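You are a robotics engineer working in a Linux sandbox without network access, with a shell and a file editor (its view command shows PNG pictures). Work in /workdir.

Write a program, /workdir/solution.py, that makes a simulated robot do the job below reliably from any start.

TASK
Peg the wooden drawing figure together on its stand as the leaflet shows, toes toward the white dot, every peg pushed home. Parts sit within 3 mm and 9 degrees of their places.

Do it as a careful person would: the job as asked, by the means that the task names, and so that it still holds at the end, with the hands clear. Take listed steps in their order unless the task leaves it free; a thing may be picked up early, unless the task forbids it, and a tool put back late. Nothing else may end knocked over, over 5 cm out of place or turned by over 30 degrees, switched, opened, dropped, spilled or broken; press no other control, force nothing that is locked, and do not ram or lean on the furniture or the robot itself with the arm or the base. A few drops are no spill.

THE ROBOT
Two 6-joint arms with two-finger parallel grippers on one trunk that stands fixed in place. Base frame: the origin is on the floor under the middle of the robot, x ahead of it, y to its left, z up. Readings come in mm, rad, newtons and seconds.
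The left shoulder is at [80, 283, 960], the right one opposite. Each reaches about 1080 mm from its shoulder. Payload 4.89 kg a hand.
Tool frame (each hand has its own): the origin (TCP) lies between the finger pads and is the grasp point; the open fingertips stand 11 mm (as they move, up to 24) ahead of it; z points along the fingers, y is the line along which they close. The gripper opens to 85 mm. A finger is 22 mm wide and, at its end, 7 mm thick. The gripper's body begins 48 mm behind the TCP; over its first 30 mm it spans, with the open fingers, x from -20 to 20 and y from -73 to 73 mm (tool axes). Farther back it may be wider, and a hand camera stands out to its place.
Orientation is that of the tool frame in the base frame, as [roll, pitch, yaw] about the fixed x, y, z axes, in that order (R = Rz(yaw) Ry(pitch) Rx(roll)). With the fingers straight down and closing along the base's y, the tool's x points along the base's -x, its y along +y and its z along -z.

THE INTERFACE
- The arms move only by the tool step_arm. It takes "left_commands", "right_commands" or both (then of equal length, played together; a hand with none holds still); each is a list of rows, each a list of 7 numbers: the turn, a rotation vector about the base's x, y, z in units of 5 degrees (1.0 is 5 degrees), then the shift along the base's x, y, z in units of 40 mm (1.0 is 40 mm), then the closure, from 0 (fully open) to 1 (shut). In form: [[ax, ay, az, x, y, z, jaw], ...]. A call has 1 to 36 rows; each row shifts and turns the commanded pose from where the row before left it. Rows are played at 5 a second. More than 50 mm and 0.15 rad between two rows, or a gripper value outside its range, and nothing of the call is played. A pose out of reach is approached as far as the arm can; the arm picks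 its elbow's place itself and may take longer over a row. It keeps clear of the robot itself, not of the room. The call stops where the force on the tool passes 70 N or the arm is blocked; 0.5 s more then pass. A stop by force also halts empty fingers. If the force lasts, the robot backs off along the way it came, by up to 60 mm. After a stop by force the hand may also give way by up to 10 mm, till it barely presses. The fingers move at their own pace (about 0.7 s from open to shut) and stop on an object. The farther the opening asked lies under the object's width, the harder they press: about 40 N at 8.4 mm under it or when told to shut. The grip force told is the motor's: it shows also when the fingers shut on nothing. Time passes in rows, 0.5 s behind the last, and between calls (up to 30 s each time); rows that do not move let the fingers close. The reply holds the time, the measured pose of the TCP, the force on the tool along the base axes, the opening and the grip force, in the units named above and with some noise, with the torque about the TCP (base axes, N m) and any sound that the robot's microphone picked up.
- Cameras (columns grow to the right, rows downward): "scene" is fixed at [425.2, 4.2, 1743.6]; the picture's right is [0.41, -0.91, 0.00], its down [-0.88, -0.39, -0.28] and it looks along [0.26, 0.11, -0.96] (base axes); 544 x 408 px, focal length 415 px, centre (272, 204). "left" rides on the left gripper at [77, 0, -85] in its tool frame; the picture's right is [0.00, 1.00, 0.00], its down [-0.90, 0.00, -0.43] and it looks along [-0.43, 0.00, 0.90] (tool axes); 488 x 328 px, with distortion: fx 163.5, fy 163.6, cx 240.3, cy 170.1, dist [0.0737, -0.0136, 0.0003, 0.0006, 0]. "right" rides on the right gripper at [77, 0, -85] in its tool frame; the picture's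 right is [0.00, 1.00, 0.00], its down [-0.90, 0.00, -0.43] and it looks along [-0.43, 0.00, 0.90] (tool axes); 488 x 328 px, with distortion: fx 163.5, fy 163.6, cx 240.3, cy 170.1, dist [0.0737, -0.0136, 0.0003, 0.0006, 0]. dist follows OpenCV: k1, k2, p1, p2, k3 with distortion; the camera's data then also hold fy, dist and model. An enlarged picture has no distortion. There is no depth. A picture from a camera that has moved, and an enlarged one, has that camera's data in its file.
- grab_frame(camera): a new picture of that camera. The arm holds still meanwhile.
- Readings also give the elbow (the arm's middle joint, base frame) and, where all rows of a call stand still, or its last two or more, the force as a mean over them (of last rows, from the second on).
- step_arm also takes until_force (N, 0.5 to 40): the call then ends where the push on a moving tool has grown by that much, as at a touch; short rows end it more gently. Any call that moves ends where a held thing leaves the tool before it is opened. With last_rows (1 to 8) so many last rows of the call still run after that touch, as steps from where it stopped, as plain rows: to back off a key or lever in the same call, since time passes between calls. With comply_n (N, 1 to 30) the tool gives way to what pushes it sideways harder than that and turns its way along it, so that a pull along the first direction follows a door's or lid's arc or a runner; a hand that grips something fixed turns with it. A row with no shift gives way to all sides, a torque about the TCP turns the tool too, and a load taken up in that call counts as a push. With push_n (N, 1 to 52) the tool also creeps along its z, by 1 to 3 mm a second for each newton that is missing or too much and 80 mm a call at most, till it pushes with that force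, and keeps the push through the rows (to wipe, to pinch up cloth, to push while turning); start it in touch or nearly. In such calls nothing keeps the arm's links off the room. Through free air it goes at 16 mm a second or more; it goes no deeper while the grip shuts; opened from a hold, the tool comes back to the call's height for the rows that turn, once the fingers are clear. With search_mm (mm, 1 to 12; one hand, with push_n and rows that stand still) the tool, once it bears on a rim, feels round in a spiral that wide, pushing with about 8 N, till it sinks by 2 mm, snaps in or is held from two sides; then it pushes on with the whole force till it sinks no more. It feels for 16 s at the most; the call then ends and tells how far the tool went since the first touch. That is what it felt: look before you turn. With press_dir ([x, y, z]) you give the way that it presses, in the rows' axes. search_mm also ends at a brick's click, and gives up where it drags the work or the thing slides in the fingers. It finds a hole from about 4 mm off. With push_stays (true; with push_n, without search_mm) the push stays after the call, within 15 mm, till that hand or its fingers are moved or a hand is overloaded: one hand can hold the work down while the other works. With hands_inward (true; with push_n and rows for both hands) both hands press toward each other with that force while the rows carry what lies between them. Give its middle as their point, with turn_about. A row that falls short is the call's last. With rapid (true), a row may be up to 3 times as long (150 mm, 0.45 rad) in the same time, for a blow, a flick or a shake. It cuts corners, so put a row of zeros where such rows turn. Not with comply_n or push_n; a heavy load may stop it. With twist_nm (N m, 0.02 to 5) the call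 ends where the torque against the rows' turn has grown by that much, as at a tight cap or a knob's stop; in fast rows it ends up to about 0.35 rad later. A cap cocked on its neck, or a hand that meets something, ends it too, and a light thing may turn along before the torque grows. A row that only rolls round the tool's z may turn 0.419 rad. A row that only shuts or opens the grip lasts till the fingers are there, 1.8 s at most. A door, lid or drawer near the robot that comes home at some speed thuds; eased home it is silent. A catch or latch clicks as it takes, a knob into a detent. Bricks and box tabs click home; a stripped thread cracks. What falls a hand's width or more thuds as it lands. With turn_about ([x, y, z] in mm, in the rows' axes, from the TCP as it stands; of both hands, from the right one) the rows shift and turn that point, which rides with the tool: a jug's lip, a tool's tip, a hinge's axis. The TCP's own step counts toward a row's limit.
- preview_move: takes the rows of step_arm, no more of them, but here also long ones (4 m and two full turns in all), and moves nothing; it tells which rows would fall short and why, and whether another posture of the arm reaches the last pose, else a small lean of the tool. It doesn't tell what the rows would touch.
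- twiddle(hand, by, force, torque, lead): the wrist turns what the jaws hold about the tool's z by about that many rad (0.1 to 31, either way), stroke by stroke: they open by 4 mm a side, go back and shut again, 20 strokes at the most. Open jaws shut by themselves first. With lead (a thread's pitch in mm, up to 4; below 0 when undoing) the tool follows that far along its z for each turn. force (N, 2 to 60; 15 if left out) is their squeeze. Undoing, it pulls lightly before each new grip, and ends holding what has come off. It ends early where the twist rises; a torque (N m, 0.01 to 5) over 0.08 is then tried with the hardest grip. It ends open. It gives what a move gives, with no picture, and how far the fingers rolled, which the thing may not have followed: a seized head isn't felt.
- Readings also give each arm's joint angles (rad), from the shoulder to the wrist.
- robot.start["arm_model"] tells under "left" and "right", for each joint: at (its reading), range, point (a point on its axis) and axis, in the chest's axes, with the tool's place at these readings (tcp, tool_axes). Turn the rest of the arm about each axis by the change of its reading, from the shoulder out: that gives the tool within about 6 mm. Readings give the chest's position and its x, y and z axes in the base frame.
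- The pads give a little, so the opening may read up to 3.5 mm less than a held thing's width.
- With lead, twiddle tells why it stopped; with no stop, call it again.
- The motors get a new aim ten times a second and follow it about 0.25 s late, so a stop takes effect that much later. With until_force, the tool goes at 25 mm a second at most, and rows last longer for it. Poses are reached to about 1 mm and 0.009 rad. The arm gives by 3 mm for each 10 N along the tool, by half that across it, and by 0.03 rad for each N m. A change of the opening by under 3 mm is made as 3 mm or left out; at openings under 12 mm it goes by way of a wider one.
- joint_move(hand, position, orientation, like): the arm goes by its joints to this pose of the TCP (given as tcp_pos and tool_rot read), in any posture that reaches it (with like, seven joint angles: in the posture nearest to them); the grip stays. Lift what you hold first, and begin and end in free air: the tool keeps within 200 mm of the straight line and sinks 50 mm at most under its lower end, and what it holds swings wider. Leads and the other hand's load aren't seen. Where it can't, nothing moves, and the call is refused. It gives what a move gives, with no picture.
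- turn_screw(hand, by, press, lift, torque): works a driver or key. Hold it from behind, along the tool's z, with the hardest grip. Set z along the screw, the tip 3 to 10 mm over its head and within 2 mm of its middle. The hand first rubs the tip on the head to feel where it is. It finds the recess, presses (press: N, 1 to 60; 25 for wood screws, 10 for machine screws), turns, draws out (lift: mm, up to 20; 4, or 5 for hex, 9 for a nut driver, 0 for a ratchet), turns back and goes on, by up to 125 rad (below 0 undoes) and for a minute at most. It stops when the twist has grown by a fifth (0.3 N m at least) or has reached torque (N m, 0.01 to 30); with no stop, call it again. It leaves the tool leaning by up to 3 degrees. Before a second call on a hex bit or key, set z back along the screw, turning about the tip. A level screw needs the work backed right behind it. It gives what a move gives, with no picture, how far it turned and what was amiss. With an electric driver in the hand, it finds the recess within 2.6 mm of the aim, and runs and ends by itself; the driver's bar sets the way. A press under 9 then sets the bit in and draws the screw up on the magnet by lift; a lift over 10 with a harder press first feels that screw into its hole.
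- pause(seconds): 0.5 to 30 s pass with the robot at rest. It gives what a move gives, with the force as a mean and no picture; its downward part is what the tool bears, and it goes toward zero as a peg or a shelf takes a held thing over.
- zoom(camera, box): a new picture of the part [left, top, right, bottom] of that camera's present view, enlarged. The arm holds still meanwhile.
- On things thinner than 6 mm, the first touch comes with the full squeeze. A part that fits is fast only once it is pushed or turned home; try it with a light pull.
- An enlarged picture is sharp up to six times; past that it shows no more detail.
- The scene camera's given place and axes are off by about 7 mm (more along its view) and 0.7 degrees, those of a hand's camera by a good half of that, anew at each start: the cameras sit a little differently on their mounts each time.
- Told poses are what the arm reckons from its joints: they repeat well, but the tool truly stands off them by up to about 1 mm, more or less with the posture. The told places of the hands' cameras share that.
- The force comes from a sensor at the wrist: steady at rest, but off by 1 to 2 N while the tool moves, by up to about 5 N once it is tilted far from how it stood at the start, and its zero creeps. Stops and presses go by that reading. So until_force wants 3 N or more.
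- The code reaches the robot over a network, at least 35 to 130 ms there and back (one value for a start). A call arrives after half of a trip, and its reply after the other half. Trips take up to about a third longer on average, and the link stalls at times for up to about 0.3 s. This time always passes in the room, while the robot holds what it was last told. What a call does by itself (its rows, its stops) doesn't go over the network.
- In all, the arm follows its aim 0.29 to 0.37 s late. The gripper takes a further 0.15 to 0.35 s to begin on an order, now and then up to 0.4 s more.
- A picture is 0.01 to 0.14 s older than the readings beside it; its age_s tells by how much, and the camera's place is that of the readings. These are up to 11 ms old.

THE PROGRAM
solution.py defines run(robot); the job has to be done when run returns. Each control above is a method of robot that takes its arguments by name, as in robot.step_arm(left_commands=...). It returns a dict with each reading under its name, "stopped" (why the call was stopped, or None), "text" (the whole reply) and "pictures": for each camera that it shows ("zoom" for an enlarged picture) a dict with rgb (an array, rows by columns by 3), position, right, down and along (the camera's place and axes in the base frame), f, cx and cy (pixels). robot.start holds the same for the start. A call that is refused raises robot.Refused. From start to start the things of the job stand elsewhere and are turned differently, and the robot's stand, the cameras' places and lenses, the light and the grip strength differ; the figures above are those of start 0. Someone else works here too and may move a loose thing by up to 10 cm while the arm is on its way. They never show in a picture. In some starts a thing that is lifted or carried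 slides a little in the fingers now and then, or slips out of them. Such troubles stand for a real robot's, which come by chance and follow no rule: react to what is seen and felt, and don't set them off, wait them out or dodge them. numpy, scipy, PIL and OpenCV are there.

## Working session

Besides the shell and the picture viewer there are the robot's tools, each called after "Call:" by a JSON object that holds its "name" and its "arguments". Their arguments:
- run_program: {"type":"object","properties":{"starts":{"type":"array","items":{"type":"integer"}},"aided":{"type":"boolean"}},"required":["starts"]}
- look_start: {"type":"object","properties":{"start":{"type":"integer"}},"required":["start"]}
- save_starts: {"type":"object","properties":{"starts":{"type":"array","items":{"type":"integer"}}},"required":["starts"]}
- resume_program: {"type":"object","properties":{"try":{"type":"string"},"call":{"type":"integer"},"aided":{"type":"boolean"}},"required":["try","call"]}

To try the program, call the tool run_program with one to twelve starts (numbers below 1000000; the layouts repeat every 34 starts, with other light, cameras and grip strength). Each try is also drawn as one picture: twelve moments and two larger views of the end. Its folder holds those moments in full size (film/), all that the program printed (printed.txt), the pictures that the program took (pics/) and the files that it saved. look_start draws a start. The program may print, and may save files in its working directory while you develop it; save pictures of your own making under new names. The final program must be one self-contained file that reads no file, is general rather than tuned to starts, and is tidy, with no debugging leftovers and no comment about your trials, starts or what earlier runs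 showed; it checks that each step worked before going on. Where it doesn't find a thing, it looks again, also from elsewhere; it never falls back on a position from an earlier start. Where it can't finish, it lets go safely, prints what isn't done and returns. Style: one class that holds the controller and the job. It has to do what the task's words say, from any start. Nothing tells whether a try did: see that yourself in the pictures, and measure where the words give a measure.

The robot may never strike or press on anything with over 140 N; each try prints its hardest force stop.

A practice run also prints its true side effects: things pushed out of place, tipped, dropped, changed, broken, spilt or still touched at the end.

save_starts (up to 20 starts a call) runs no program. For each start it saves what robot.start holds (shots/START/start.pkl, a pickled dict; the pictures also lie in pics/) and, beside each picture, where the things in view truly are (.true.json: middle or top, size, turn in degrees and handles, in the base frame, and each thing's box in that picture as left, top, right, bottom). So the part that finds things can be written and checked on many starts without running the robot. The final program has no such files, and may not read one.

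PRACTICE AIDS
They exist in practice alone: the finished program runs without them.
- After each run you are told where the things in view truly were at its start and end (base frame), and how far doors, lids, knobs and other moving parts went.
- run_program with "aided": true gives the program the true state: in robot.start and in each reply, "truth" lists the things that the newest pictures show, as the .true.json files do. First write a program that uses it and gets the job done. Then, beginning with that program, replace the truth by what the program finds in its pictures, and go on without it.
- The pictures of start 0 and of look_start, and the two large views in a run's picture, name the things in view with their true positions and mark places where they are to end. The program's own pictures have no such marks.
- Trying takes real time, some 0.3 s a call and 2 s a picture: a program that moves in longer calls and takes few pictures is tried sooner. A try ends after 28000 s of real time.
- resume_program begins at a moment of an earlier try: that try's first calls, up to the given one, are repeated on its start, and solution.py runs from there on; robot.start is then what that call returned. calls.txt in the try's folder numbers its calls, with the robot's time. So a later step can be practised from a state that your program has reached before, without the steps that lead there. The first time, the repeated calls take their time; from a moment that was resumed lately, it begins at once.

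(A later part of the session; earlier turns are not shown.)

```bash
cd /workdir; cat dev/p3_vision.py
```

```text
# ---------------------------------------------------------------- seeing

# For each paint: the range of its hue, in degrees of the plane of tints, and its least chroma.
HUES = {LIGHT: (54, 105, 0.25), BROWN: (33, 55, 0.28), RED: (-15, 9, 0.5), MAHOGANY: (9, 33, 0.17)}


def project(view, points):
    local = (points - view.T[:3, 3]) @ view.T[:3, :3]
    return local[..., :2] / np.maximum(local[..., 2:], 1) * view.f + view.centre


def pixels_per_mm(view, p):
    return view.f / max((p - view.T[:3, 3]) @ view.T[:3, 2], 1)


def sample(image, pixels):
    pixels = pixels.astype(np.float32)
    return cv2.remap(image, pixels[..., 0], pixels[..., 1], cv2.INTER_LINEAR).astype(np.float32)


def plan_of(view, image, corner, size, height, cell):
    """The image as it falls on the level plane at height; rows run along x from corner, columns along y."""
    K = np.array([[view.f, 0, view.centre[0]], [0, view.f, view.centre[1]], [0, 0, 1]])
    H = K @ view.T[:3, :3].T @ np.stack([cell * Y, cell * X, np.append(corner, height) - view.T[:3, 3]], 1)
    plan = cv2.warpPerspective(image, H, (int(size[1]), int(size[0])), flags=cv2.INTER_LINEAR | cv2.WARP_INVERSE_MAP)
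    plan[H[2, 0] * np.arange(size[1]) + H[2, 1] * np.arange(size[0])[:, None] + H[2, 2] < 1] = 0
    return plan


def ramp(value, none, full):
    return np.clip((value - none) / (full - none), 0, 1)


def tints(colours):
    """Logarithms of red over green and of green over blue."""
    logs = np.log(np.asarray(colours, np.float32) + 4)
    return logs[..., 0] - logs[..., 1], logs[..., 1] - logs[..., 2]


def looks_like(colours, paint):
    """How well colours go with a paint, from 0 to 1."""
    colours = np.asarray(colours, np.float32)
    redness, yellowness = tints(colours)
    hue, chroma = np.degrees(np.arctan2(yellowness, redness)), np.hypot(redness, yellowness)
    low, high, vivid = HUES[paint]
    if paint == BROWN:
        high = high + 25 * ramp(colours[..., 0], 235, 250) * ramp(colours[..., 1], 235, 200)
    if paint == RED:
        high = high + 20 * ramp(chroma, 0.65, 0.85)
    likeness = ramp(hue, low - 3, low + 3) * ramp(hue, high + 3, high - 3) * ramp(chroma, 0.6 * vivid, vivid)
    if paint == LIGHT:
        return np.maximum(likeness, 0.8 * ramp(colours[..., 1], 225, 245))
    return likeness


def hidden(points, eye, body, spare=None):
    """Which points the body hides from eye, its piece number spare left out."""
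    back = inv(body.T)
    eye, rays = point(back, eye), (points - eye) @ back[:3, :3].T
    gone, directions = np.zeros(len(points), bool), unit(rays)
    for k, piece in enumerate(body.shape.pieces):
        if k == spare or piece.facing is not None:
            continue
        near = ~gone & (norm(cross(directions, piece.centre - eye)) < piece.radius)
        if near.any():
            rates = rays[near] @ piece.planes[:, :3].T + 1e-12
            crossings = -(piece.planes[:, :3] @ eye + piece.planes[:, 3] - 0.05) / rates
            enter = np.where(rates < 0, crossings, 0).max(1)
            gone[near] = enter < np.where(rates > 0, crossings, 1).min(1, initial=1)
    return gone


def outline(body, view, others=(), spacing=3.5):
    """Points on the body's visible outlines, with their outward normals in the picture."""
    eye, rows = view.T[:3, 3], []
    scale, spot = pixels_per_mm(view, middle(body)), project(view, middle(body))
    if scale > view.f / 25 or norm(spot - spot.clip(0, view.free.shape[::-1])) > 2 * scale * body.shape.radius:
        return None
    for k, piece in enumerate(body.shape.pieces):
        corners = apply(body.T, piece.points)
        pixels = project(view, corners)
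        a = cv2.convexHull(pixels.astype(np.float32), returnPoints=False)[:, 0]
        b = np.roll(a, -1)
        lengths = norm(pixels[b] - pixels[a]) + 1e-9
        run = np.cumsum(lengths)
        count = int(np.clip(run[-1] / spacing, 8, 160))
        at = (np.arange(count) + 0.5) * run[-1] / count
        side = np.searchsorted(run, at)
        a, b, share = a[side], b[side], ((run[side] - at) / lengths[side])[:, None]
        points = corners[a] * share + corners[b] * (1 - share)
        normals = unit((pixels[b] - pixels[a])[:, ::-1] * [1, -1])
        keep = sample(view.free, project(view, points)[None])[0] > 0.99
        if piece.facing is not None:
            keep &= (piece.facing[a] @ body.T[:3, :3].T * unit(eye - points)).sum(1) > 0.15
            keep &= (piece.facing.mean(0) @ body.T[:3, :3].T * unit(eye - points)).sum(1) > 0.2
        if keep.any():
            keep[keep] = ~hidden(points[keep], eye, body, k if piece.facing is None else piece.owner)
        rows.append(np.c_[points, normals, np.tile([piece.paint, run[-1] / count, k], (count, 1))][keep])
    rows = np.concatenate(rows)
    rays = np.reshape([middle(other) for other in others], (-1, 3)) - eye
    for other, aside in zip(others, norm(cross(rays, unit(middle(body) - eye)))):
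        if other is not body and len(rows) and aside < 1.2 * (other.shape.radius + body.shape.radius):
            rows = rows[~hidden(rows[:, :3], eye, other)]
    if len(rows) < 3:
        return None
    return SimpleNamespace(points=rows[:, :3], normals=rows[:, 3:5], paints=rows[:, 5].astype(int),
                           lengths=rows[:, 6] / scale, pieces=rows[:, 7].astype(int), scale=scale)


def find_edges(view, rim, reach):
    """For each outline point: how many pixels outward the likeliest edge lies, and how good it is."""
    span = max(reach * rim.scale, 1.5)
    per_pixel = 2 if span < 10 else 1
    count = int(np.ceil((span + 2.5) * per_pixel))
    offsets = np.arange(-count, count + 1) / per_pixel
    pixels = project(view, rim.points)[:, None] + offsets[:, None] * rim.normals[:, None]
    tangents = rim.normals[:, None, ::-1] * [1, -1]
    colours = sum(sample(view.image, pixels + t * tangents) for t in (-1, 0, 1)) / 3
    change = colours[:, 3 * per_pixel:-per_pixel] - colours[:, per_pixel:-3 * per_pixel]
    inner, outer = colours[:, :-4 * per_pixel], colours[:, 4 * per_pixel:]
    offsets = offsets[2 * per_pixel:-2 * per_pixel]
    steep = norm(change)
    contrast = steep / (norm(inner + outer) / 2 + 40)
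    score = contrast / (contrast + 0.1) * ramp(contrast, 0.015, 0.05)
    for paint in np.unique(rim.paints):
        rows = rim.paints == paint
        if paint in (DARK, WHITE):
            score[rows] *= (change[rows].sum(-1) > 0) == (paint == DARK)
        else:
            score[rows] *= (0.15 + 0.85 * looks_like(inner[rows], paint)) * (1 - 0.35 * looks_like(outer[rows], paint))
    score *= sample(view.free, pixels[:, 2 * per_pixel:-2 * per_pixel]) > 0.99
    score[:, 1:-1] *= (steep[:, 1:-1] >= steep[:, 2:]) & (steep[:, 1:-1] >= steep[:, :-2])
    best = 1 + (score * np.exp(-0.5 * (offsets / span) ** 2))[:, 1:-1].argmax(1)
    rows = np.arange(len(best))
    before, peak, after = steep[rows, best - 1], steep[rows, best], steep[rows, best + 1]
    between = np.clip((after - before) / np.maximum(2 * peak - before - after, 1e-3) / 2, -0.5, 0.5)
    return offsets[best] + between / per_pixel, score[rows, best]


def leeway(turns, shifts, axes=np.eye(3)):
    """The weights of a prior that lets a pose turn (degrees) and shift (mm) so much about given axes."""
    blocks = np.kron(np.eye(2), axes)
    return blocks @ np.diag(np.r_[rad(np.ones(3) * turns), np.ones(3) * shifts] ** -2.0) @ blocks.T


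def loosely(body, turns, shifts):
    """For fit: a body that may turn about its middle and shift."""
    return [body], leeway(turns, shifts), body.shape.centre


def fit(groups, views, reaches, others=(), mounts=()):
    """Moves bodies, and cameras on their mounts, till the outlines lie on the edges in the pictures.

    groups: (bodies that move as one, leeway, pivot in the first one's axes); a group may lie within an
    earlier one. mounts: (views that share an error, leeway in camera axes). reaches: how far edges are
    looked for, round by round. Returns how far each of the mounts has moved, as a pose.
    """
    moving = list({id(body): body for bodies, _, _ in groups for body in bodies}.values())
    everything = moving + [other for other in others if not among(other, moving)]
    size = 6 * (len(groups) + len(mounts))
    prior, total = np.zeros((size, size)), np.zeros(size)
    for k, entry in enumerate([*groups, *mounts]):
        prior[6 * k:6 * k + 6, 6 * k:6 * k + 6] = entry[1]
    for reach in reaches:
        pivots = [point(bodies[0].T, pivot) for bodies, _, pivot in groups]
        slopes, misses, weights, widths = [], [], [], []
        for body, view in itertools.product(moving, views):
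            rim = outline(body, view, everything)
            if rim is None:
                continue
            offsets, quality = find_edges(view, rim, reach)
            local = (rim.points - view.T[:3, 3]) @ view.T[:3, :3]
            push = np.c_[rim.normals, -(rim.normals * local[:, :2]).sum(1) / local[:, 2]] * view.f / local[:, 2:]
            outward = push @ view.T[:3, :3].T
            slope = np.zeros((len(local), size))
            for k, (bodies, _, _) in enumerate(groups):
                if among(body, bodies):
                    slope[:, 6 * k:6 * k + 6] = np.c_[cross(rim.points - pivots[k], outward), outward]
            for k, (mounted, _) in enumerate(mounts, len(groups)):
                if among(view, mounted):
                    slope[:, 6 * k:6 * k + 6] = -np.c_[cross(local, push), push]
            slopes.append(slope)
            misses.append(offsets)
            weights.append(quality * rim.lengths / (1 + (0.3 * rim.scale) ** 2) / 3)
            widths.append(np.full(len(local), max(0.4 * reach * rim.scale, 0.8)))
        if not slopes:
            break
        slopes, misses, weights, widths = map(np.concatenate, (slopes, misses, weights, widths))
        step = np.zeros(size)
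        for slack in (3, 2, 1.4, 1, 1, 1):
            trusted = slopes.T * weights / (1 + ((slopes @ step - misses) / (widths * slack)) ** 2) ** 2
            step = np.linalg.solve(trusted @ slopes + prior, trusted @ misses - prior @ total)
        total += step
        twists = step.reshape(-1, 6)
        for (bodies, _, _), pivot, twist in list(zip(groups, pivots, twists))[::-1]:
            move(bodies, nudged(np.eye(4), twist, pivot))
        for (mounted, _), twist in zip(mounts, twists[len(groups):]):
            for view in mounted:
                view.T = view.T @ nudged(np.eye(4), twist, ORIGIN)
    return [nudged(np.eye(4), twist, ORIGIN) for twist in total.reshape(-1, 6)[len(groups):]]


def evidence(body, views, others=(), within=0.35):
    """Per view: the length of the body's outline that lies on a fitting edge, and that is in sight."""
    found = np.zeros((len(views), 2))
    for k, view in enumerate(views):
        rim = outline(body, view, others)
        if rim is not None:
            width = max(within * rim.scale, 1.0)
            offsets, quality = find_edges(view, rim, 2 * width / rim.scale)
            found[k] = rim.lengths @ (ramp(quality, 0.08, 0.35) * ramp(np.abs(offsets), 1.5 * width, 0.5 * width)), rim.lengths.sum()
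    return found


def match(body, views, others=(), within=0.35):
    """The share of the body's outline that the pictures bear out."""
    met, seen = evidence(body, views, others, within).sum(0)
    return met / (seen + 5)


def find_stand(view, region, height, cell=2.0):
    """The stand where the picture shows a brown disc with a white dot, or None."""
    size = ((region[1] - region[0]) / cell).astype(int)
    plan = plan_of(view, view.image, region[0], size, height, cell).astype(np.float32)
    free = (plan_of(view, view.free, region[0], size, height, cell) > 0).astype(np.float32)
    redness = np.clip(tints(plan)[0], 0, 0.45) * free
    radii = norm(grid(*[np.arange(-40, 41) * cell] * 2)).reshape(81, 81)
    means, shares = [], []
    for mask in (radii < 55, (radii > 66) & (radii < 80)):
        kernel = (mask / mask.sum()).astype(np.float32)
        shares.append(cv2.filter2D(free, -1, kernel, borderType=cv2.BORDER_CONSTANT))
        means.append(cv2.filter2D(redness, -1, kernel, borderType=cv2.BORDER_CONSTANT) / (shares[-1] + 0.02))
    score = (means[0] - means[1]) * (shares[0] > 0.6) * (shares[1] > 0.4)
    if score.max() < 0.12:
        return None
    centre = np.array(np.unravel_index(score.argmax(), score.shape))
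    angles = rad(np.arange(0, 360, 2))
    ring = centre + 48 / cell * bearing(angles)[:, :2]
    blue = cv2.GaussianBlur(plan[..., 2], (0, 0), 3 / cell)
    dot = angles[sample(blue, ring[None, :, ::-1])[0].argmax()]
    stand = thing("stand", shift(np.append(region[0] + centre * cell, height)) @ spin((dot - np.pi / 2) * Z))
    fit([loosely(stand, [0.3, 0.3, 10], 15)], [view], (8, 6, 4, 3, 2, 1))
    return stand if match(stand, [view], within=0.8) > 0.45 else None


def camera_pose(picture):
    axes = np.stack([picture["right"], picture["down"], picture["along"]], 1)
    return frame(Rotation.from_matrix(axes).as_matrix(), picture["position"])


def stitch(tiles, gains):
    """One evenly exposed view out of enlarged pictures that a camera took from one place."""
    f = np.median([tile["f"] for tile in tiles])
    boxes = np.array([(np.array([(0, 0), tile["rgb"].shape[1::-1]]) - [tile["cx"], tile["cy"]]) * f / tile["f"]
                      for tile in tiles])
    corner = boxes[:, 0].min(0)
    size = tuple(np.round(boxes[:, 1].max(0) - corner).astype(int).tolist())
    total, weight = np.zeros(size[::-1] + (3,), np.float32), np.zeros(size[::-1], np.float32)
    exposures = []
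    for tile, box in zip(tiles, boxes):
        scale = f / tile["f"]
        warp = np.c_[np.eye(2) * scale, box[0] - corner + (scale - 1) / 2]
        rgb = cv2.GaussianBlur(tile["rgb"].astype(np.float32), (0, 0), 0.6)
        rgb = cv2.warpAffine(rgb, warp, size, borderMode=cv2.BORDER_REPLICATE)
        inward = np.minimum.outer(*[np.minimum(np.arange(n), np.arange(n)[::-1]) for n in tile["rgb"].shape[:2]])
        share = cv2.warpAffine(inward.astype(np.float32), warp, size)
        both = (share > 1) & (weight > 1) & (rgb[..., 2] < 200)
        exposures.append(np.median((total[both, 2] / weight[both] + 2) / (rgb[both, 2] + 2)) if both.any() else 1)
        total += rgb * (exposures[-1] * share)[..., None]
        weight += share
    image = total * gains.astype(np.float32) / np.maximum(weight * np.median(exposures), 1e-3)[..., None]
    free = cv2.erode((weight > 0).astype(np.uint8), np.ones((3, 3)), borderType=cv2.BORDER_CONSTANT, borderValue=0)
    return SimpleNamespace(T=camera_pose(tiles[0]), f=f, centre=-corner - 0.5, free=free,
                           image=(image + 0.5).clip(0, 255).astype(np.uint8))


def blank_out(view, centres, radii):
    """Marks what the balls hide as not free to see."""
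    for centre, radius in zip(centres, radii + 0.4):
        ray = centre - view.T[:3, 3]
        if norm(ray) > radius + 15:
            ring = ray + (CIRCLE @ swing(Z, unit(ray))[:3, :3].T) * radius / np.sqrt(1 - (radius / norm(ray)) ** 2)
            ring = ring[unit(ring) @ view.T[:3, 2] > 0.1]
            if len(ring) > 2:
                polygon = cv2.convexHull(project(view, view.T[:3, 3] + ring).round().astype(np.int32))
                cv2.fillConvexPoly(view.free, polygon, 0)
```

```bash
cd /workdir; cat dev/p4_survey.py
```

```text
# ---------------------------------------------------------------- finding loose parts

TABLE_GUESS = 730.0                             # only to aim the first pictures; it is measured then
REGION = np.array([[560.0, -560.0], [1040.0, 620.0]])   # the part of the table that the arms can work on
AROUND_BOARD = np.array([[-205, -500], [215, 430]])     # where parts are looked for, from the board's middle
FIELD = np.array([1.32, 0.9])                   # tangents of half a hand camera's field of view
# Azimuth and elevation of the camera from the stand, its distance, and the roll of the wrist.
CALIBRATION_VIEWS = [(180, 75, 240, 0), (150, 75, 370, -70), (100, 50, 250, -130), (200, 45, 250, -150),
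                     (150, 45, 240, -50), (110, 50, 250, 30), (180, 70, 240, 90), (215, 50, 250, 60)]
# Where the camera goes for a survey: x, y from the stand, and height over the table.
STATIONS = np.array([(540, 0, 270), (540, 240, 270), (560, 460, 270), (700, 330, 300), (880, 440, 270),
                     (880, 160, 270), (720, 0, 300), (880, -160, 270), (880, -480, 270), (700, -340, 300),
                     (560, -490, 270), (540, -240, 270)], float)
CELL = 2.0                                      # size of the cells in which space is carved
SPREAD = grid(*[(-2.5, 0, 2.5)] * 3)
FAINT = 0.4                                     # the least fill at which a part is looked for
LEAFLET = np.arange(0, 290, 8)[:, None] * [0.55, 0, 1]      # up the leaflet's easel, from its foot
Setback = RuntimeError


def layer(view, image):
    """A picture of half the size with what is free to see, as a weight, in one more channel."""
    image = np.dstack([image * view.free[..., None], view.free]).astype(np.float32)
    small = (255 * cv2.pyrDown(image)).astype(np.uint8)
    return SimpleNamespace(T=view.T, f=view.f / 2, centre=view.centre / 2, image=small)


def mean_plan(layers, region, height):
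    """The mean of the layers on a level plane, where enough of them show it."""
    size = ((region[1] - region[0]) / CELL).astype(int)
    total = sum(plan_of(one, one.image, region[0], size, height, CELL).astype(np.float32) for one in layers) / 255
    return total[..., :-1] / np.maximum(total[..., -1:], 2.5)


def opened(mask, width):
    return cv2.morphologyEx(mask.astype(np.uint8), cv2.MORPH_OPEN, np.ones((int(width / CELL) | 1,) * 2)) > 0


def find_board(views, region, table):
    """The pose of the felt board's top, found by the racks on it, and these racks."""
    height = table + BOARD_HEIGHT
    plan = mean_plan([layer(view, looks_like(view.image, MAHOGANY)[..., None]) for view in views],
                     region, height + RACK_HEIGHT)[..., 0]
    plan = cv2.blur(plan, (5, 5)) - 0.4
    tops = (RACK_PLACES[:, None] + grid(np.linspace(-18, 18, 5), np.linspace(-103, 103, 24), [0])).reshape(-1, 3)
    best = (0, None)
    for turn in spin(rad(np.arange(-20, 21))[:, None] * Z):
        kernel = np.zeros((401, 401), np.float32)
        kernel[tuple((apply(turn, tops)[:, :2] / CELL + 200.5).astype(int).T)] = 1 / len(tops)
        score = cv2.filter2D(plan, -1, kernel, borderType=cv2.BORDER_CONSTANT)
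        if score.max() > best[0]:
            place = region[0] + CELL * np.array(np.unravel_index(score.argmax(), score.shape))
            best = (score.max(), shift(np.append(place, height)) @ turn)
    if best[0] < 0.2:
        raise Setback("the board was not found")
    racks = [thing("rack", best[1] @ shift(place)) for place in RACK_PLACES]
    fit([(racks, leeway([0.01, 0.01, 2], [4, 4, 0.1]), -RACK_PLACES[0])], views, (4, 2, 1))
    return racks[0].T @ shift(-RACK_PLACES[0]), racks


def on_board(board, points, margin=0.0):
    return (np.abs((points - board[:3, 3]) @ board[:3, :2]) < BOARD + margin).all(-1)


def ground(board, stand, points, margin=0.0):
    """The height of the table, the board, the rack or the stand that lies under each point."""
    local = (points - board[:3, 3]) @ board[:3, :2]
    on_rack = (np.abs(local[..., None, :] - RACK_PLACES[:, :2]) < KIT["rack"].corners[:, :2].max(0) + margin).all(-1)
    on_stand = norm(points[..., :2] - stand.T[:2, 3]) < stand.shape.corners[:, 0].max() + margin
    return board[2, 3] + np.select([on_stand, on_rack.any(-1), on_board(board, points, margin)],
                                   [STAND_HEIGHT, RACK_HEIGHT, 0], -BOARD_HEIGHT)


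def find_clutter(views, board):
    """Points on what else stands round the board (the leaflet behind it, heaps beside it), and what they cover."""
    table = board[2, 3] - BOARD_HEIGHT
    region = board[:2, 3] + np.array([[-BOARD[0], -BOARD[1] - 150], [BOARD[0] + 170, BOARD[1] + 200]])
    layers = []
    for view in views:
        redness, yellowness = tints(view.image)
        layers.append(layer(view, np.dstack([((yellowness < 0.17) | (yellowness > 0.55)) & (redness > -0.12)])))
    spots = grid(*[low + CELL * np.arange(int((high - low) / CELL)) for low, high in region.T], [table])
    odd = mean_plan(layers, region, table)[..., 0] > 0.5
    odd = opened(odd & ~on_board(board, spots, 4).reshape(odd.shape), 30)
    spots[:, 2] += np.minimum(10 + CELL * ndimage.distance_transform_edt(odd).ravel(), 80)
    spots = spots[odd.ravel()]
    behind = (spots - board[:3, 3]) @ board[:3, :2]
    behind = (behind[:, 0] > BOARD[0]) & (np.abs(behind[:, 1]) < BOARD[1] - 30)
    foot = spots[behind][np.unique(spots[behind, 1] // 6, return_index=True)[1]] * [1, 1, 0] + [-3, 0, table]
    heaps = thinned(spots[~behind], 7)
    return np.r_[(foot[:, None] + LEAFLET).reshape(-1, 3), heaps, (heaps + heaps * [1, 1, 0] + table * Z) / 2], thinned(spots, 9)


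def foreground(view, board):
    """How much each pixel looks like a part's light wood, brown wood or red felt, as a layer.

    The bare table has the colour of the light wood; it is told by being a wide area with no edge in it.
    """
    maps = np.dstack([looks_like(view.image, paint) for paint in (LIGHT, BROWN, RED)])
    scale = view.f / 1.1 / (view.T[2, 3] - board[2, 3])
    logs = cv2.GaussianBlur(np.log(view.image + np.float32(10)), (0, 0), 0.6 + 0.5 * scale)
    steep = np.hypot(*[cv2.Sobel(logs, -1, k, 1 - k) for k in (0, 1)]).max(2) / 8 * scale
    inland = cv2.distanceTransform(((steep < 0.035) & (maps.max(2) > 0.1)).astype(np.uint8), cv2.DIST_L2, 3)
    rim = project(view, apply(board, grid(*[np.linspace(3 - half, half - 3, 30) for half in BOARD], [0])))
    cv2.fillConvexPoly(inland, cv2.convexHull(rim.clip(-2e4, 2e4).astype(np.int32)), 0)
    _, labels, sizes, _ = cv2.connectedComponentsWithStats((inland > 2.5 * scale).astype(np.uint8))
    wide = (sizes[:, 4] > 2500 * scale ** 2)[labels] & (labels > 0)
    maps *= (cv2.distanceTransform((~wide).astype(np.uint8), cv2.DIST_L2, 3) > 4.5 * scale)[..., None]
    return layer(view, maps)


def carve(views, region, board):
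    """For each cell over the region and each paint of the parts, how sure it is to be filled: 0 to 255."""
    layers = [foreground(view, board) for view in views]
    slices = []
    for height in board[2, 3] - BOARD_HEIGHT + np.arange(0, 96, CELL):
        paints = mean_plan(layers, region, height)
        filled = paints.sum(-1, keepdims=True)
        slices.append((255 * ramp(filled, 0.5, 0.85) * ramp(paints, 0.1, 0.4)).astype(np.uint8))
    return SimpleNamespace(cells=np.stack(slices, 2), origin=np.append(region[0], board[2, 3] - BOARD_HEIGHT))


def cell_index(space, points):
    return tuple(np.moveaxis(((points - space.origin) / CELL + 0.5).astype(int).clip(
        0, np.array(space.cells.shape[:3]) - 1), -1, 0))


def probes(shape):
    """Points in the shape and round it, the paints that they ask for, and the weights of finding these."""
    inner, outer = slice(None, None, len(shape.core) // 90 | 1), shape.halo[::len(shape.halo) // 50 | 1]
    count = len(shape.core[inner])
    return (np.r_[shape.core[inner], outer], np.r_[shape.paints[inner], [np.bincount(shape.paints).argmax()] * len(outer)],
            np.r_[np.full(count, 1 / count), np.full(len(outer), -0.6 / len(outer))].astype(np.float32) / 255)


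def fill(space, shape, poses):
    """How well the shape fills the carved space at each pose, with nothing round it: up to 1."""
    points, paints, weights = probes(shape)
    return space.cells[cell_index(space, apply(poses, points)) + (paints,)] @ weights


def proposals(space, kinds, board, stand, region):
    """Parts at rest that would fit into the carved space."""
    columns = np.argwhere(space.cells.max((2, 3)) > 128)
    spots = np.c_[space.origin[:2] + CELL * columns, np.zeros(len(columns))]
    spots = spots[((spots[:, :2] > region[0]) & (spots[:, :2] < region[1])).all(1)]
    spots[:, 2] = ground(board, stand, spots)
    raised = spots[:, 2] > board[2, 3] + 1
    strides, found = np.array(space.cells.strides[:3]), []
    for shape, kind in ((KIT[kind], kind) for kind in kinds):
        points, paints, weights = probes(shape)
        leaning = [point(spin(lean * unit(cross(up, Z))), up) for up in shape.rests for lean in (-0.25, 0.25)
                   if abs(up[2]) < 0.3 and shape.radius > 24]
        for way, up in enumerate(shape.rests + leaning):
            lying = swing(up, Z) @ shift(-shape.centre)
            lying = shift(-apply(lying, shape.corners)[:, 2].min() * Z) @ lying
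            places = np.r_[spots, spots[raised] - (PEG if up[2] > 0.99 else RACK_HEIGHT) * Z]
            places = places[space.cells[cell_index(space, places + point(lying, shape.centre))].max(-1) > 128]
            count = 1 if shape.fold == 0 and abs(up[2]) > 0.99 else int(np.clip(shape.radius, 18, 40))
            full = np.pi if shape.fold == 2 and abs(up[2]) > 0.99 else 2 * np.pi
            turns = spin(np.linspace(0, full, count, endpoint=False)[:, None] * Z) @ lying
            starts = np.stack(cell_index(space, places), 1) @ strides
            offsets = np.round(apply(turns, points) / CELL).astype(int) @ strides + paints
            fills = np.stack([space.cells.take(starts[:, None] + row, mode="clip") @ weights for row in offsets], 1)
            tree = cKDTree(places)
            for _ in range(80):
                if fills.max(initial=0) < FAINT:
                    break
                place, turn = np.unravel_index(fills.argmax(), fills.shape)
                found.append(thing(kind, shift(places[place]) @ turns[turn]))
                found[-1].way = (kind, way)
                alike = (turn + np.arange(-(count // 10), count // 10 + 1)) % count
                fills[np.ix_(tree.query_ball_point(places[place], 10), alike)] = 0
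    return found


def settle(space, part, random):
    """Shakes the part's pose into the carved space."""
    for size in (1, 1, 0.7, 0.5, 0.3):
        twists = random.normal(0, size, (80, 6)) * np.repeat([3 / part.shape.radius, 1.5], 3)
        fills = fill(space, part.shape, nudged(part.T, twists, middle(part)))
        part.T = nudged(part.T, twists[np.argsort(fills)[-10:]].mean(0), middle(part))


def nearest_views(views, p, count):
    showing = [view for view in views if sample(view.free, project(view, p[None])[None])[0, 0] > 0.5]
    return sorted(showing, key=lambda view: norm(view.T[:3, 3] - p) ** 2 / (view.T[2, 3] - p[2]) / view.f)[:count]


def best_rival(rivals, views, others):
    """Of several guesses at one place, the one that the views bear out best, fitted to them; or None."""
    for keep, count, reaches in ((6, 4, (3, 2)), (1, 7, (2, 1.5, 1))):
        for part in rivals:
            fit([loosely(part, 15, 5)], views[:count], reaches, others)
            met, length = evidence(part, views[:count], others, 0.6).sum(0)
            part.match, part.score = met / (length + 5), met - 1.2 * (length - met)
        rivals = sorted((part for part in rivals if part.match > 0.3), key=lambda part: -part.score)[:keep]
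    return rivals[0] if rivals and rivals[0].match > 0.5 else None


def find_parts(views, region, wanted, known, board, clutter, random):
    """The wanted kinds of part (a list with repeats) that the views show in the region.

    known: the things whose places are known, the stand first.
    """
    space, found = carve(views, region + [[-40], [40]], board), []

    def explain(body):
        space.cells[cell_index(space, (apply(body.T, body.shape.core)[:, None] + SPREAD).reshape(-1, 3))] = 0

    def worth(part):
        return (fill(space, part.shape, part.T) - FAINT + 0.05) * part.shape.volume ** 0.25

    def missing():
        sure = [part.kind for part in found if part.match > 0.6]
        return [kind for kind in sorted(set(wanted)) if sure.count(kind) < wanted.count(kind)]

    for body in known:
        if body.kind != "rack":
            explain(body)
    space.cells[cell_index(space, (clutter[:, None] + 2 * grid(*[range(-6, 7)] * 2, [0])).reshape(-1, 3))[:2]] = 0
    for _ in range(3):
        options, before, misses = proposals(space, missing(), board, known[0], region), len(found), 0
        centres, worths = np.reshape([middle(part) for part in options], (-1, 3)), np.array([*map(worth, options)])
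        while misses < 14:
            needed = worths * np.isin([part.kind for part in options], missing())
            if not (needed > 0).any():
                break
            centre = centres[needed.argmax()]
            near = np.flatnonzero((norm(centres - centre) < 12) & (worths > 0.35 * needed.max()))
            rivals = [options[k] for k in near[np.argsort(-worths[near])]]
            ranks = [sum(one.way == part.way for one in rivals[:k]) for k, part in enumerate(rivals)]
            rivals = [rivals[k] for k in np.argsort(ranks, kind="stable")[:36]]
            worths[near] = 0
            for part in rivals[:3]:
                rivals.append(thing(part.kind, part.T))
                settle(space, rivals[-1], random)
            part = best_rival(rivals, nearest_views(views, centre, 7), known + found)
            if part is None:
                misses += 1
                continue
            found.append(part)
            explain(part)
            for k in np.flatnonzero((norm(centres - centre) < 80) & (worths > 0)):
                worths[k] = worth(options[k])
        if len(found) == before:
            break
    return [part for kind in sorted(set(wanted)) for part in sorted(
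        (part for part in found if part.kind == kind), key=lambda part: -part.match)[:wanted.count(kind)]]
```

```bash
cd /workdir; sed -n 1,250p dev/p5_robot.py
```

```text
# ---------------------------------------------------------------- the controller and the job

PLAY = 5.0                      # by how much the fingers open wider than a part, at the least
BACK_OFF = 50.0                 # how far from a part the open hand begins and ends its straight way
LIFT = 20.0                     # how far over its place a held part begins and ends its straight way
UNSURVEYED = 110.0              # how high the arms stay over the table till it is surveyed
PATIENCE = 16                   # how many steps in a row may add nothing to the figure
STRIDE = 16.0                   # the mesh of the lattice in which the way of a held part is sought
CLOSE = (160, 210, 280)         # from how far one part of the figure is looked at
FAR = (350, 420, 490)           # and the whole figure
JOINT = grid((-4, 4), (-4, 4), (-1, 5, 12))     # what has to be in sight round a socket
UPRIGHT = rad(1.3)              # how far the figure may lean
REGRIP = 25.0                   # what it costs to lay a part down and take it anew
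STROKE = 35.0                   # how far a part that cannot be gripped is pushed at a time
HOVER = 3.5                     # how far from it the fingers begin that stroke
FALL = 4.0                      # how high over the board a part is let go if the fingers can get no lower


class Builder:
    """Finds the parts with the hands' cameras and pegs them together in the leaflet's order."""

    def __init__(self, robot):
        self.robot = robot
        self.readings = {}
        self.note(robot.start)
        self.lens = {hand: robot.start["pictures"][hand] for hand in SIDE}
        self.told_mount = {hand: inv(self.tool(hand)) @ camera_pose(self.lens[hand]) for hand in SIDE}
        self.mount_error = {hand: np.eye(4) for hand in SIDE}
        self.gains = {hand: np.ones(3) for hand in SIDE}
        self.closure = {hand: 0.0 for hand in SIDE}
        self.held = {hand: None for hand in SIDE}       # (part, its pose in the tool's axes)
        self.holds = {kind: ways_to_hold(KIT[kind]) for kind, _, _ in STEPS}
        self.random = np.random.default_rng(0)
        self.table = TABLE_GUESS
        self.board = None                               # the pose of the felt board's top
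        self.clutter = None                             # spots on the table that other things cover
        self.racks = []
        self.furniture = grid([REGION[1, 0] - 20], np.arange(-600, 700, 20), self.table + np.arange(0, 330, 20))
        self.stand = None
        self.figure = []                                # the stand and all that is pegged on it
        self.amiss = []                                 # parts of the figure that were seen not to sit well
        self.loose = []
        self.last_seen = []                             # where parts were when they went missing
        self.doubted = ORIGIN                           # where a part was last hard to make out
        self.figure_in_doubt = False
        self.straightenings = 0
        self.checked = False                            # whether the whole figure has passed the last check
        self.trouble = "no way was found"               # what went wrong last
        self.grip = None                                # how the last part was taken

    # ------------------------------------------------------------ state

    def note(self, reply):
        self.readings.update({key: value for key, value in reply.items() if key != "pictures"})
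        return reply

    def tool(self, hand):
        return frame(Rotation.from_euler("xyz", self.readings[hand + "_tool_rot"]).as_matrix(),
                     self.readings[hand + "_tcp_pos"])

    def joints(self, hand):
        return inverse(hand, self.tool(hand))[0]

    def gap(self, hand):
        return float(np.clip(self.readings[hand + "_finger_gap"], 0, OPEN))

    def force(self, hand):
        return np.array(self.readings[hand + "_force"], float)

    def mount(self, hand):
        return self.told_mount[hand] @ self.mount_error[hand]

    def load(self, hand):
        if self.held[hand] is None:
            return None
        part, seat = self.held[hand]
        return apply(seat, thinned(part.shape.skin, 7))

    def balls(self, hand):
        return arm_balls(hand, self.joints(hand), self.gap(hand), self.load(hand))

    def pegged(self, *kinds):
        return [body for body in self.figure if body.kind in kinds]

    def bodies(self):
        return self.figure + self.loose + self.racks

    # ------------------------------------------------------------ keeping clear

    def room(self, hand=None, but=(), extra=()):
        """What there is to keep clear of; with the other arm, if the hand is named."""
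        bodies = [body for body in self.bodies() if not among(body, but)] + list(extra)
        points = np.concatenate([self.furniture] + [apply(body.T, body.shape.skin) for body in bodies])
        centres, radii = self.balls(OTHER[hand]) if hand else (np.zeros((0, 3)), np.zeros(0))
        return SimpleNamespace(cloud=make_cloud(points), centres=centres, radii=radii)

    def clearance(self, hand, q, gap, room, load=None, enough=30.0):
        """The least distance, up to enough, between the arm at joint angles (n, 6) and the room."""
        if len(q) > 300:
            return np.concatenate([self.clearance(hand, q[k:k + 300], gap, room, load, enough)
                                   for k in range(0, len(q), 300)])
        centres, radii = arm_balls(hand, q, gap, load)
        wrist, forearm = (radii > 20) & (radii < 46), radii == 52
        own = norm(centres[:, wrist, None] - centres[:, None, forearm]) - radii[wrist, None] - 52
        radii = radii + BERTH * (radii > 47)
        heights = centres[..., 2] - radii - self.table
        if self.board is None:
            heights -= UNSURVEYED
        else:
            low = heights < enough + BOARD_HEIGHT + RACK_HEIGHT
            heights[low] -= ground(self.board, self.stand, centres[low], 1.5) - self.table
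        least = cloud_gaps(room.cloud, centres, radii, np.minimum(heights.min(1), enough))
        least = np.minimum(least, ball_gaps(centres, radii, room.centres, room.radii) - 6)
        return np.minimum(least, 4 * own.min((1, 2)))

    def route(self, hand, goal, room):
        """The legs, as the tool's poses row by row, of a free way to the joint angles goal; or None."""
        start, gap, load = self.joints(hand), self.gap(hand), self.load(hand)
        ends = np.stack([start, goal])
        at_ends = self.clearance(hand, ends, gap, room, load)
        tips = forward(hand, ends)[0][:, :3, 3]

        def free_part(a, b):
            """How far from a toward b the way is free, and whether that is all of it."""
            steps = int(np.abs(b - a) @ [900, 900, 600, 350, 280, 120] / 14) + 2
            q = np.linspace(a, b, steps)[1:]
            away = norm(forward(hand, q)[0][:, None, :3, 3] - tips)
            needed = np.minimum((at_ends - 1.5 + 0.12 * away).min(1), 24)
            blocked = self.clearance(hand, q, gap, room, load) < needed
            return (q[blocked.argmax() - 2] if blocked.argmax() > 1 else None, False) if blocked.any() else (b, True)

        if free_part(start, goal)[1]:
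            return [sweep(hand, start, goal)]
        trees = [[[start]], [[goal]]]
        for attempt in range(240):
            growing, waiting = trees[attempt % 2], trees[1 - attempt % 2]
            base = forward(hand, growing[self.random.integers(len(growing))][-1])[0]
            away = unit(Z - base[:3, 2] - 0.3 * X + self.random.normal(0, 0.1 + attempt / 80, 3))
            target, slack = inverse(hand, shift(away * self.random.uniform(50, 160)) @ base)
            if slack < 0 or attempt % 10 > 7:
                share = self.random.uniform(0, 1, 6)
                target = np.clip(0.5 * (start * share + goal * (1 - share) + PARKED)
                                 + self.random.normal(0, 0.4, 6), JOINT_LOW, JOINT_HIGH)
            branch = min(growing, key=lambda way: norm(way[-1] - target))
            reached, _ = free_part(branch[-1], target)
            if reached is None:
                continue
            growing.append(branch + [reached])
            for branch in sorted(waiting, key=lambda way: norm(way[-1] - reached))[:2]:
                if free_part(reached, branch[-1])[1]:
                    way = (growing[-1] + branch[::-1])[::-1 if attempt % 2 else 1]
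                    short = [0]
                    while short[-1] < len(way) - 1:
                        short.append(next((k for k in range(len(way) - 1, short[-1] + 1, -1)
                                           if free_part(way[short[-1]], way[k])[1]), short[-1] + 1))
                    return [sweep(hand, way[a], way[b]) for a, b in zip(short, short[1:])]
        return None

    def low_route(self, hand, goal, room):
        """As route, but so that the held part stays low and over the board, where a fall does least harm."""
        part, seat = self.held[hand]
        start, centre = self.joints(hand), point(seat, part.shape.centre)
        a, b = point(forward(hand, np.stack([start, goal]))[0], centre)
        count = int(max(norm((b - a)[:2]) / STRIDE, np.abs(goal - start).max() / 0.1)) + 2
        rise = round((b - a)[2] / STRIDE)
        nodes = grid(range(count), range(-3, 4), range(min(rise, 0), max(rise, 0) + 9))
        ends = [norm(nodes).argmin(), norm(nodes - [count - 1, 0, rise]).argmin()]
        share = nodes[:, :1] / (count - 1)
        places = a + share * (b - a - rise * STRIDE * Z) + STRIDE * nodes[:, 1:] @ [unit(cross(Z, b - a)), Z]
        turned = forward(hand, start + share * (goal - start))[0]
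        q, slack = inverse(hand, shift(places - point(turned, centre)) @ turned)
        gaps = self.clearance(hand, q, self.gap(hand), room, self.load(hand), 20.0)
        needed = np.minimum((gaps[ends] - 1.5 + 0.12 * norm(places[:, None] - places[ends])).min(1), 18)
        free = (gaps > needed) & (slack > 0)
        i, j = cKDTree(nodes).query_pairs(1.8, output_type="ndarray").T
        lengths = norm(nodes[i] - nodes[j])
        keep = free[i] & free[j] & (np.abs(q[i] - q[j]).max(1) < 0.25) & ((lengths < 1.1) | (gaps[i] + gaps[j] > 26))
        risks = 1 + (places[:, 2] - self.table) / 30 + 5 * ~on_board(self.board, places, -50)
        graph = sparse.csr_matrix(((lengths * (risks[i] + risks[j]))[keep], (i[keep], j[keep])), (len(nodes),) * 2)
        onward = sparse.csgraph.dijkstra(graph, False, ends[1], return_predecessors=True)[1]
        way = [ends[0]]
        while onward[way[-1]] >= 0:
            way.append(onward[way[-1]])
        if way[-1] != ends[1]:
            return self.route(hand, goal, room)
        return [np.concatenate([sweep(hand, q[a], q[b], 0.45) for a, b in zip(way, way[1:])])]

    # ------------------------------------------------------------ moving

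    def play(self, hand, poses, **options):
        """Takes the tool through the poses, one row each; tells why it stopped early, or None."""
        poses = np.concatenate([self.tool(hand)[None], poses])
        rows = np.c_[turn_between(poses[:-1], poses[1:]) / rad(5), np.diff(poses[:, :3, 3], axis=0) / 40,
                     np.full(len(poses) - 1, self.closure[hand])]
        for first in range(0, len(rows), 36):
            reply = self.note(self.robot.step_arm(**{hand + "_commands": rows[first:first + 36].tolist()}, **options))
            if reply["stopped"]:
                return reply["stopped"]
        return None

    def line(self, hand, goal, step=20.0, pivot=None, **options):
        """Moves the tool to goal so that the TCP, or the point pivot, goes straight, by step mm a row at most."""
        start = self.tool(hand)
        pivot = start[:3, 3] if pivot is None else pivot
        twist = np.r_[turn_between(start, goal), point(goal @ inv(start), pivot) - pivot]
        count = int(max(norm(twist[:3]) / 0.1, norm(goal[:3, 3] - start[:3, 3]) / step)) + 1
        return self.play(hand, nudged(start, np.linspace(0, 1, count + 1)[1:, None] * twist, pivot), **options)

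    def travel(self, hand, goal):
        """Moves the arm round all that is known to the joint angles goal, parking the other if need be."""
        if np.abs(goal - self.joints(hand)).max() < 0.02:
            return
        crowded = ball_gaps(*arm_balls(hand, goal[None], self.gap(hand), self.load(hand)), *self.balls(OTHER[hand]))[0] < 18
        route = self.low_route if self.held[hand] else self.route
        way = None if crowded else route(hand, goal, self.room(hand))
        if way is None and self.held[OTHER[hand]] is None and norm(self.joints(OTHER[hand]) - PARKED) > 0.1:
            self.travel(OTHER[hand], PARKED)
            way = route(hand, goal, self.room(hand))
        if way is None:
            raise Setback(f"no free way for the {hand} arm")
        for leg in way:
            stopped = self.play(hand, leg)
            if stopped:
                raise Setback(f"the {hand} arm was stopped on its way: {stopped}")
            if norm(self.tool(hand)[:3, 3] - leg[-1, :3, 3]) > 5:
                raise Setback(f"the {hand} arm fell short of its goal")

    def arrive(self, hand, goal, step=12.0):
        """Moves the tool straight to goal, and corrects what it then is off."""
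        for _ in range(3):
            stopped = self.line(hand, goal, step)
            if stopped:
                raise Setback(f"the {hand} arm was stopped: {stopped}")
            if norm(self.tool(hand)[:3, 3] - goal[:3, 3]) < 0.4:
                break

    def set_fingers(self, hand, opening):
        self.closure[hand] = float(np.clip(1 - opening / OPEN, 0, 1))
        self.play(hand, self.tool(hand)[None])

    def rest(self, seconds=0.5):
        self.note(self.robot.pause(seconds=seconds))

    def ease_off(self, hand, unloaded):
        """Gives way till the wrist feels about the force that it felt unloaded."""
        for _ in range(3):
            self.rest()
            push = self.force(hand) - unloaded
            if norm(push) < 1.5:
                break
```

```bash
cd /workdir; sed -n 251,470p dev/p5_robot.py
```

```text
            self.line(hand, shift(0.25 * push) @ self.tool(hand))

    # ------------------------------------------------------------ looking

    def photo(self, hand, points, zoom=6.0, most=1):
        """One picture of the points, put together from up to most enlarged ones."""
        lens = self.lens[hand]
        size = np.array(lens["rgb"].shape[1::-1], float)
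        local = apply(inv(self.tool(hand) @ self.mount(hand)), points)
        rays = np.clip(local[:, :2] / np.maximum(local[:, 2:], 1), -FIELD, FIELD)
        low, high = rays.min(0), rays.max(0)
        while True:
            window = size / lens["f"] / zoom
            counts = np.ceil((high - low) / window / 0.95).clip(1).astype(int)
            if counts.prod() <= most or zoom <= 1:
                break
            zoom = max(zoom / 1.04, 1)
        tiles = []
        for index in grid(*map(np.arange, counts)):
            centre = (low + high) / 2 + (index - (counts - 1) / 2) * window * 0.95
            corners = centre + window * grid((-0.5, 0.5), (-0.5, 0.5))
            squares = (corners ** 2).sum(1, keepdims=True).clip(0, 3)
            corners = corners * (1 + lens["dist"][0] * squares + lens["dist"][1] * squares ** 2)
            corners = corners * lens["f"] + [lens["cx"], lens["cy"]]
            box = np.r_[corners.min(0).clip(0, size - 20), corners.max(0).clip(20, size)]
            tiles.append(self.robot.zoom(camera=hand, box=box.tolist())["pictures"]["zoom"])
        view = stitch(tiles, self.gains[hand])
        view.hand, view.tool = hand, view.T @ inv(self.told_mount[hand])
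        view.T = view.T @ self.mount_error[hand]
        for arm in SIDE:
            blank_out(view, *arm_balls(arm, self.joints(arm), self.gap(arm)))
        return view

    def vantages(self, hand, eyes, costs, targets, aside=(0,), gap=OPEN, weights=None):
        """Reachable tool poses with the camera at one of the eyes and the targets in view, the best first."""
        ways = grid((-8, 8, 22), aside, np.arange(0, 360, 30))
        looks = unit(np.c_[-np.tan(rad(ways[:, 0])), np.tan(rad(ways[:, 1])), np.ones(len(ways))])
        leans = np.stack([spin(rad(roll) * Z) @ swing(look, Z) for look, roll in zip(looks, ways[:, 2])])
        sights = np.stack([swing(Z, unit(unit(targets - eye).mean(0))) for eye in eyes])
        tools = (shift(eyes) @ sights)[:, None] @ leans @ shift(-self.mount(hand)[:3, 3])
        alike = np.ptp(targets, axis=0).max() < 40
        seen = self.in_view(hand, (tools[:1] if alike else tools).reshape(-1, 4, 4), targets, gap)
        costs = (costs[:, None] + 4 * (1 - np.average(seen, 1, weights).reshape(-1, len(ways)))).ravel()
        q, slack = inverse(hand, tools.reshape(-1, 4, 4))
        costs = costs + 0.12 * np.abs(q - self.joints(hand)).max(1) + 0.3 * ramp(slack, 0.3, 0)
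        order = np.argsort(costs)
        return q[order[slack[order] > 0.02]], costs[order[slack[order] > 0.02]]

    def in_view(self, hand, tools, targets, gap):
        """Which targets the hand's camera sees past its own gripper, for each tool pose."""
        if len(tools) > 200:
            return np.concatenate([self.in_view(hand, tools[k:k + 200], targets, gap) for k in range(0, len(tools), 200)])
        mount, balls = self.mount(hand), gripper_balls(gap)
        balls = balls[(balls[:, 3] > 3) & (balls[:, 2] > -100) & (balls[:, 0] < 40)]
        local = apply(inv(tools), targets).reshape(-1, 3)
        rays = apply(inv(mount), local)
        seen = (np.abs(rays[:, :2]) < 0.97 * FIELD * rays[:, 2:]).all(1)
        seen[seen] = sight_clearance(mount[:3, 3], local[seen], balls[:, :3], balls[:, 3]) > 1
        return seen.reshape(len(tools), -1)

    def go_to_first(self, hand, choices, margin=18.0):
        """Travels to the first of the joint angles that is clear of everything; False if there is none."""
        room, failures = self.room(hand), 0
        for first in range(0, min(len(choices), 1500), 50):
            batch = choices[first:first + 50]
            for q in batch[self.clearance(hand, batch, self.gap(hand), room, self.load(hand)) > margin][:2]:
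                try:
                    self.travel(hand, q)
                    self.rest()
                    return True
                except Setback:
                    failures += 1
                    if failures > 2:
                        return False
        return False

    # ------------------------------------------------------------ finding the stand, calibrating

    def locate_stand(self):
        """Looks for the stand from above the table's near edge, from ever other places."""
        targets = grid(np.linspace(*REGION[:, 0], 5), np.linspace(-300, 300, 7), [self.table])
        for hand, x, y in itertools.chain(*[[("left", x, y), ("right", x, -y)]
                                            for x, y in ((560, 90), (700, 250), (640, 0))]):
            eye = np.array([[x, y, self.table + 370.0]])
            if self.go_to_first(hand, self.vantages(hand, eye, np.zeros(1), targets + y * Y)[0]):
                view = self.photo(hand, targets + y * Y, 1.8, 2)
                stand = find_stand(view, REGION, self.table + BOARD_HEIGHT + STAND_HEIGHT)
                if stand is not None:
                    return stand
            self.travel(hand, PARKED)
        raise Setback("the stand was not found")

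    def fit_mounts(self, groups, views, reaches, play):
        """Fits the groups, and the cameras on their hands, to views that may each be off by play mm more."""
        for view in views:
            view.T = view.tool @ self.mount(view.hand)
        shared = [([view for view in views if view.hand == hand], leeway(0.5, 5)) for hand in SIDE]
        changes = fit(groups, views, reaches, mounts=shared + [([view], leeway(0.1 * play, play)) for view in views])
        for hand, change in zip(SIDE, changes):
            self.mount_error[hand] = self.mount_error[hand] @ change

    def calibrate(self):
        """Finds the stand and, from many views of it, how each camera truly sits on its hand."""
        guess = self.locate_stand().T[:3, 3]
        around = np.stack([guess[:2] - 100, guess[:2] + 100])
        targets = guess + 78 * CIRCLE[::4]
        views, stands = [], []
        for hand in sorted(SIDE, key=lambda one: -norm(self.joints(one) - PARKED)):
            for azimuth, elevation, distance, roll in CALIBRATION_VIEWS:
                s = SIDE[hand]
                spread = grid((-15, 0, 15), (-8, 0, 8))
                eyes = guess + distance * bearing(rad(s * azimuth + spread[:, 0]), rad(elevation + spread[:, 1]))
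                q, costs = self.vantages(hand, eyes, norm(spread) / 100, targets)
                if self.go_to_first(hand, q[np.argsort(costs + 0.6 * np.abs(q[:, 5] - rad(roll)))]):
                    view = self.photo(hand, targets)
                    stand = find_stand(view, around, guess[2])
                    if stand is not None:
                        views.append(view)
                        stands.append(stand)
            self.travel(hand, PARKED)
        if min(sum(view.hand == hand for view in views) for hand in SIDE) < 4:
            raise Setback("too few clear views of the stand")
        system = np.concatenate([np.c_[np.eye(3), -view.T[:3, :3] * (view.hand == "left"),
                                       -view.T[:3, :3] * (view.hand == "right")] for view in views])
        rough = np.linalg.lstsq(system, np.concatenate([stand.T[:3, 3] for stand in stands]), rcond=None)[0]
        for hand, error in zip(SIDE, (rough[3:6], rough[6:])):
            self.mount_error[hand] = self.mount_error[hand] @ shift(error)
        toes = np.median([stand.T[:2, 1] for stand in stands], 0)
        self.stand = thing("stand", shift(rough[:3]) @ spin(np.arctan2(-toes[0], toes[1]) * Z))
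        self.fit_mounts([loosely(self.stand, [0.01, 0.01, 5], 5)], views, (5, 4, 3, 2, 1.5, 1, 1), 0.7)
        if match(self.stand, views, within=0.7) < 0.55:
            raise Setback("the views of the stand do not agree")
        felt = self.stand.T[:3, 3] - STAND_HEIGHT * Z + 72 * CIRCLE
        for hand in SIDE:
            colours = np.concatenate([sample(view.image, project(view, felt)[None])[0] + 1
                                      for view in views if view.hand == hand])
            grey = np.median(colours / colours.mean(1, keepdims=True), 0) / self.gains[hand]
            self.gains[hand] = np.clip(grey.max() / grey, 1, 1.6)
        self.figure = [self.stand]
        self.table = self.stand.T[2, 3] - STAND_HEIGHT - BOARD_HEIGHT
        return views

    # ------------------------------------------------------------ surveying

    def scan(self, stations, region):
        """Pictures of the region's part of the table, taken from about each of the stations."""
        spots = grid(*[np.linspace(low, high, int((high - low) / 60) + 2) for low, high in region.T], [self.table])
        views, times_seen = [], np.zeros(len(spots))
        for station in stations:
            hand = "left" if station[1] > 0 else "right"
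            eyes = station + grid((0, -40, -90), (0, -30, 30), (0, 50))
            near = norm(spots - station) < 1.8 * (station[2] - self.table)
            if near.sum() < 2:
                continue
            self.travel(OTHER[hand], PARKED)
            choices = self.vantages(hand, eyes, norm(eyes - station) / 100, spots[near], (0, -20, 20),
                                    weights=0.6 ** times_seen[near])[0]
            if self.go_to_first(hand, choices):
                near &= self.in_view(hand, self.tool(hand)[None], spots, self.gap(hand))[0]
                if near.any():
                    views.append(self.photo(hand, np.r_[spots[near], spots[near] + 50 * Z], 3.0, 9))
                    times_seen += near
        return views

    def survey(self, earlier):
        """Finds the board, what stands round it and the parts; makes the calibration finer on the way."""
        across = self.stand.T[1, 3]
        region = np.array([[REGION[0, 0], across - 520], [REGION[1, 0] - 20, across + 450]])
        views = self.scan(STATIONS + [0, across, self.table], region)
        _, self.racks = find_board(views, region, self.table)
        if match(self.stand, nearest_views(views, self.stand.T[:3, 3], 5), within=1.5) < 0.4:
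            raise Setback("the stand has been moved")
        groups = [(bodies, leeway([0.01, 0.01, 1], 3), ORIGIN) for bodies in (self.racks, self.figure)]
        self.fit_mounts(groups, earlier + views, (3, 2, 1.5, 1, 1, 0.7), 0.5)
        self.board = self.racks[0].T @ shift(-RACK_PLACES[0])
        self.table = self.board[2, 3] - BOARD_HEIGHT
        self.furniture, self.clutter = find_clutter(views, self.board)
        self.take_stock(views, self.board[:2, 3] + AROUND_BOARD)
        return views

    def missing(self):
        """The kinds of the parts, with repeats, that are neither in the figure nor found."""
        known = [body.kind for body in self.figure + self.loose + [load[0] for load in self.held.values() if load]]
        return [kind for kind, count, _ in STEPS for _ in range(count - known.count(kind))]

    def take_stock(self, views, region):
        """Forgets the loose parts that the views do not bear out, and finds the missing ones in the region."""
        for part in list(self.loose):
            close = nearest_views(views, middle(part), 7)
            if len(close) > 3:
                fit([loosely(part, 3, 1)], close, (1.5, 1), self.bodies())
                if match(part, close, self.bodies(), 0.6) < 0.5:
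                    self.forget(part)
        if self.missing():
            self.loose += find_parts(views, region, self.missing(), self.bodies(), self.board, self.clutter, self.random)

    def forget(self, part):
        self.loose = without(part, self.loose)

    def search(self, around=None):
        """Looks for the missing parts round a point, or all over the table; each time from other places."""
        region = self.board[:2, 3] + AROUND_BOARD
        if around is None:
            stations = STATIONS + [0, self.board[1, 3], self.table] + self.random.uniform(-35, 35, STATIONS.shape)
        else:
            around = np.clip(around[:2], *region)
            region = np.clip(around + [[-150], [150]], *(region + [[-20], [60]]))
            angles = self.random.uniform(0, 1) + np.arange(7) * 2 * np.pi / 7
            stations = np.append(around, self.table + 240) + 140 * bearing(angles)
        views = self.scan(sorted(stations, key=lambda station: station[1] > 0), region)
        fit([(self.racks, leeway(0.01, 0.05), ORIGIN)], views, (2, 1.5, 1), self.bodies(),
            [([view], leeway(0.06, 0.5)) for view in views])
        self.take_stock(views, region)
```

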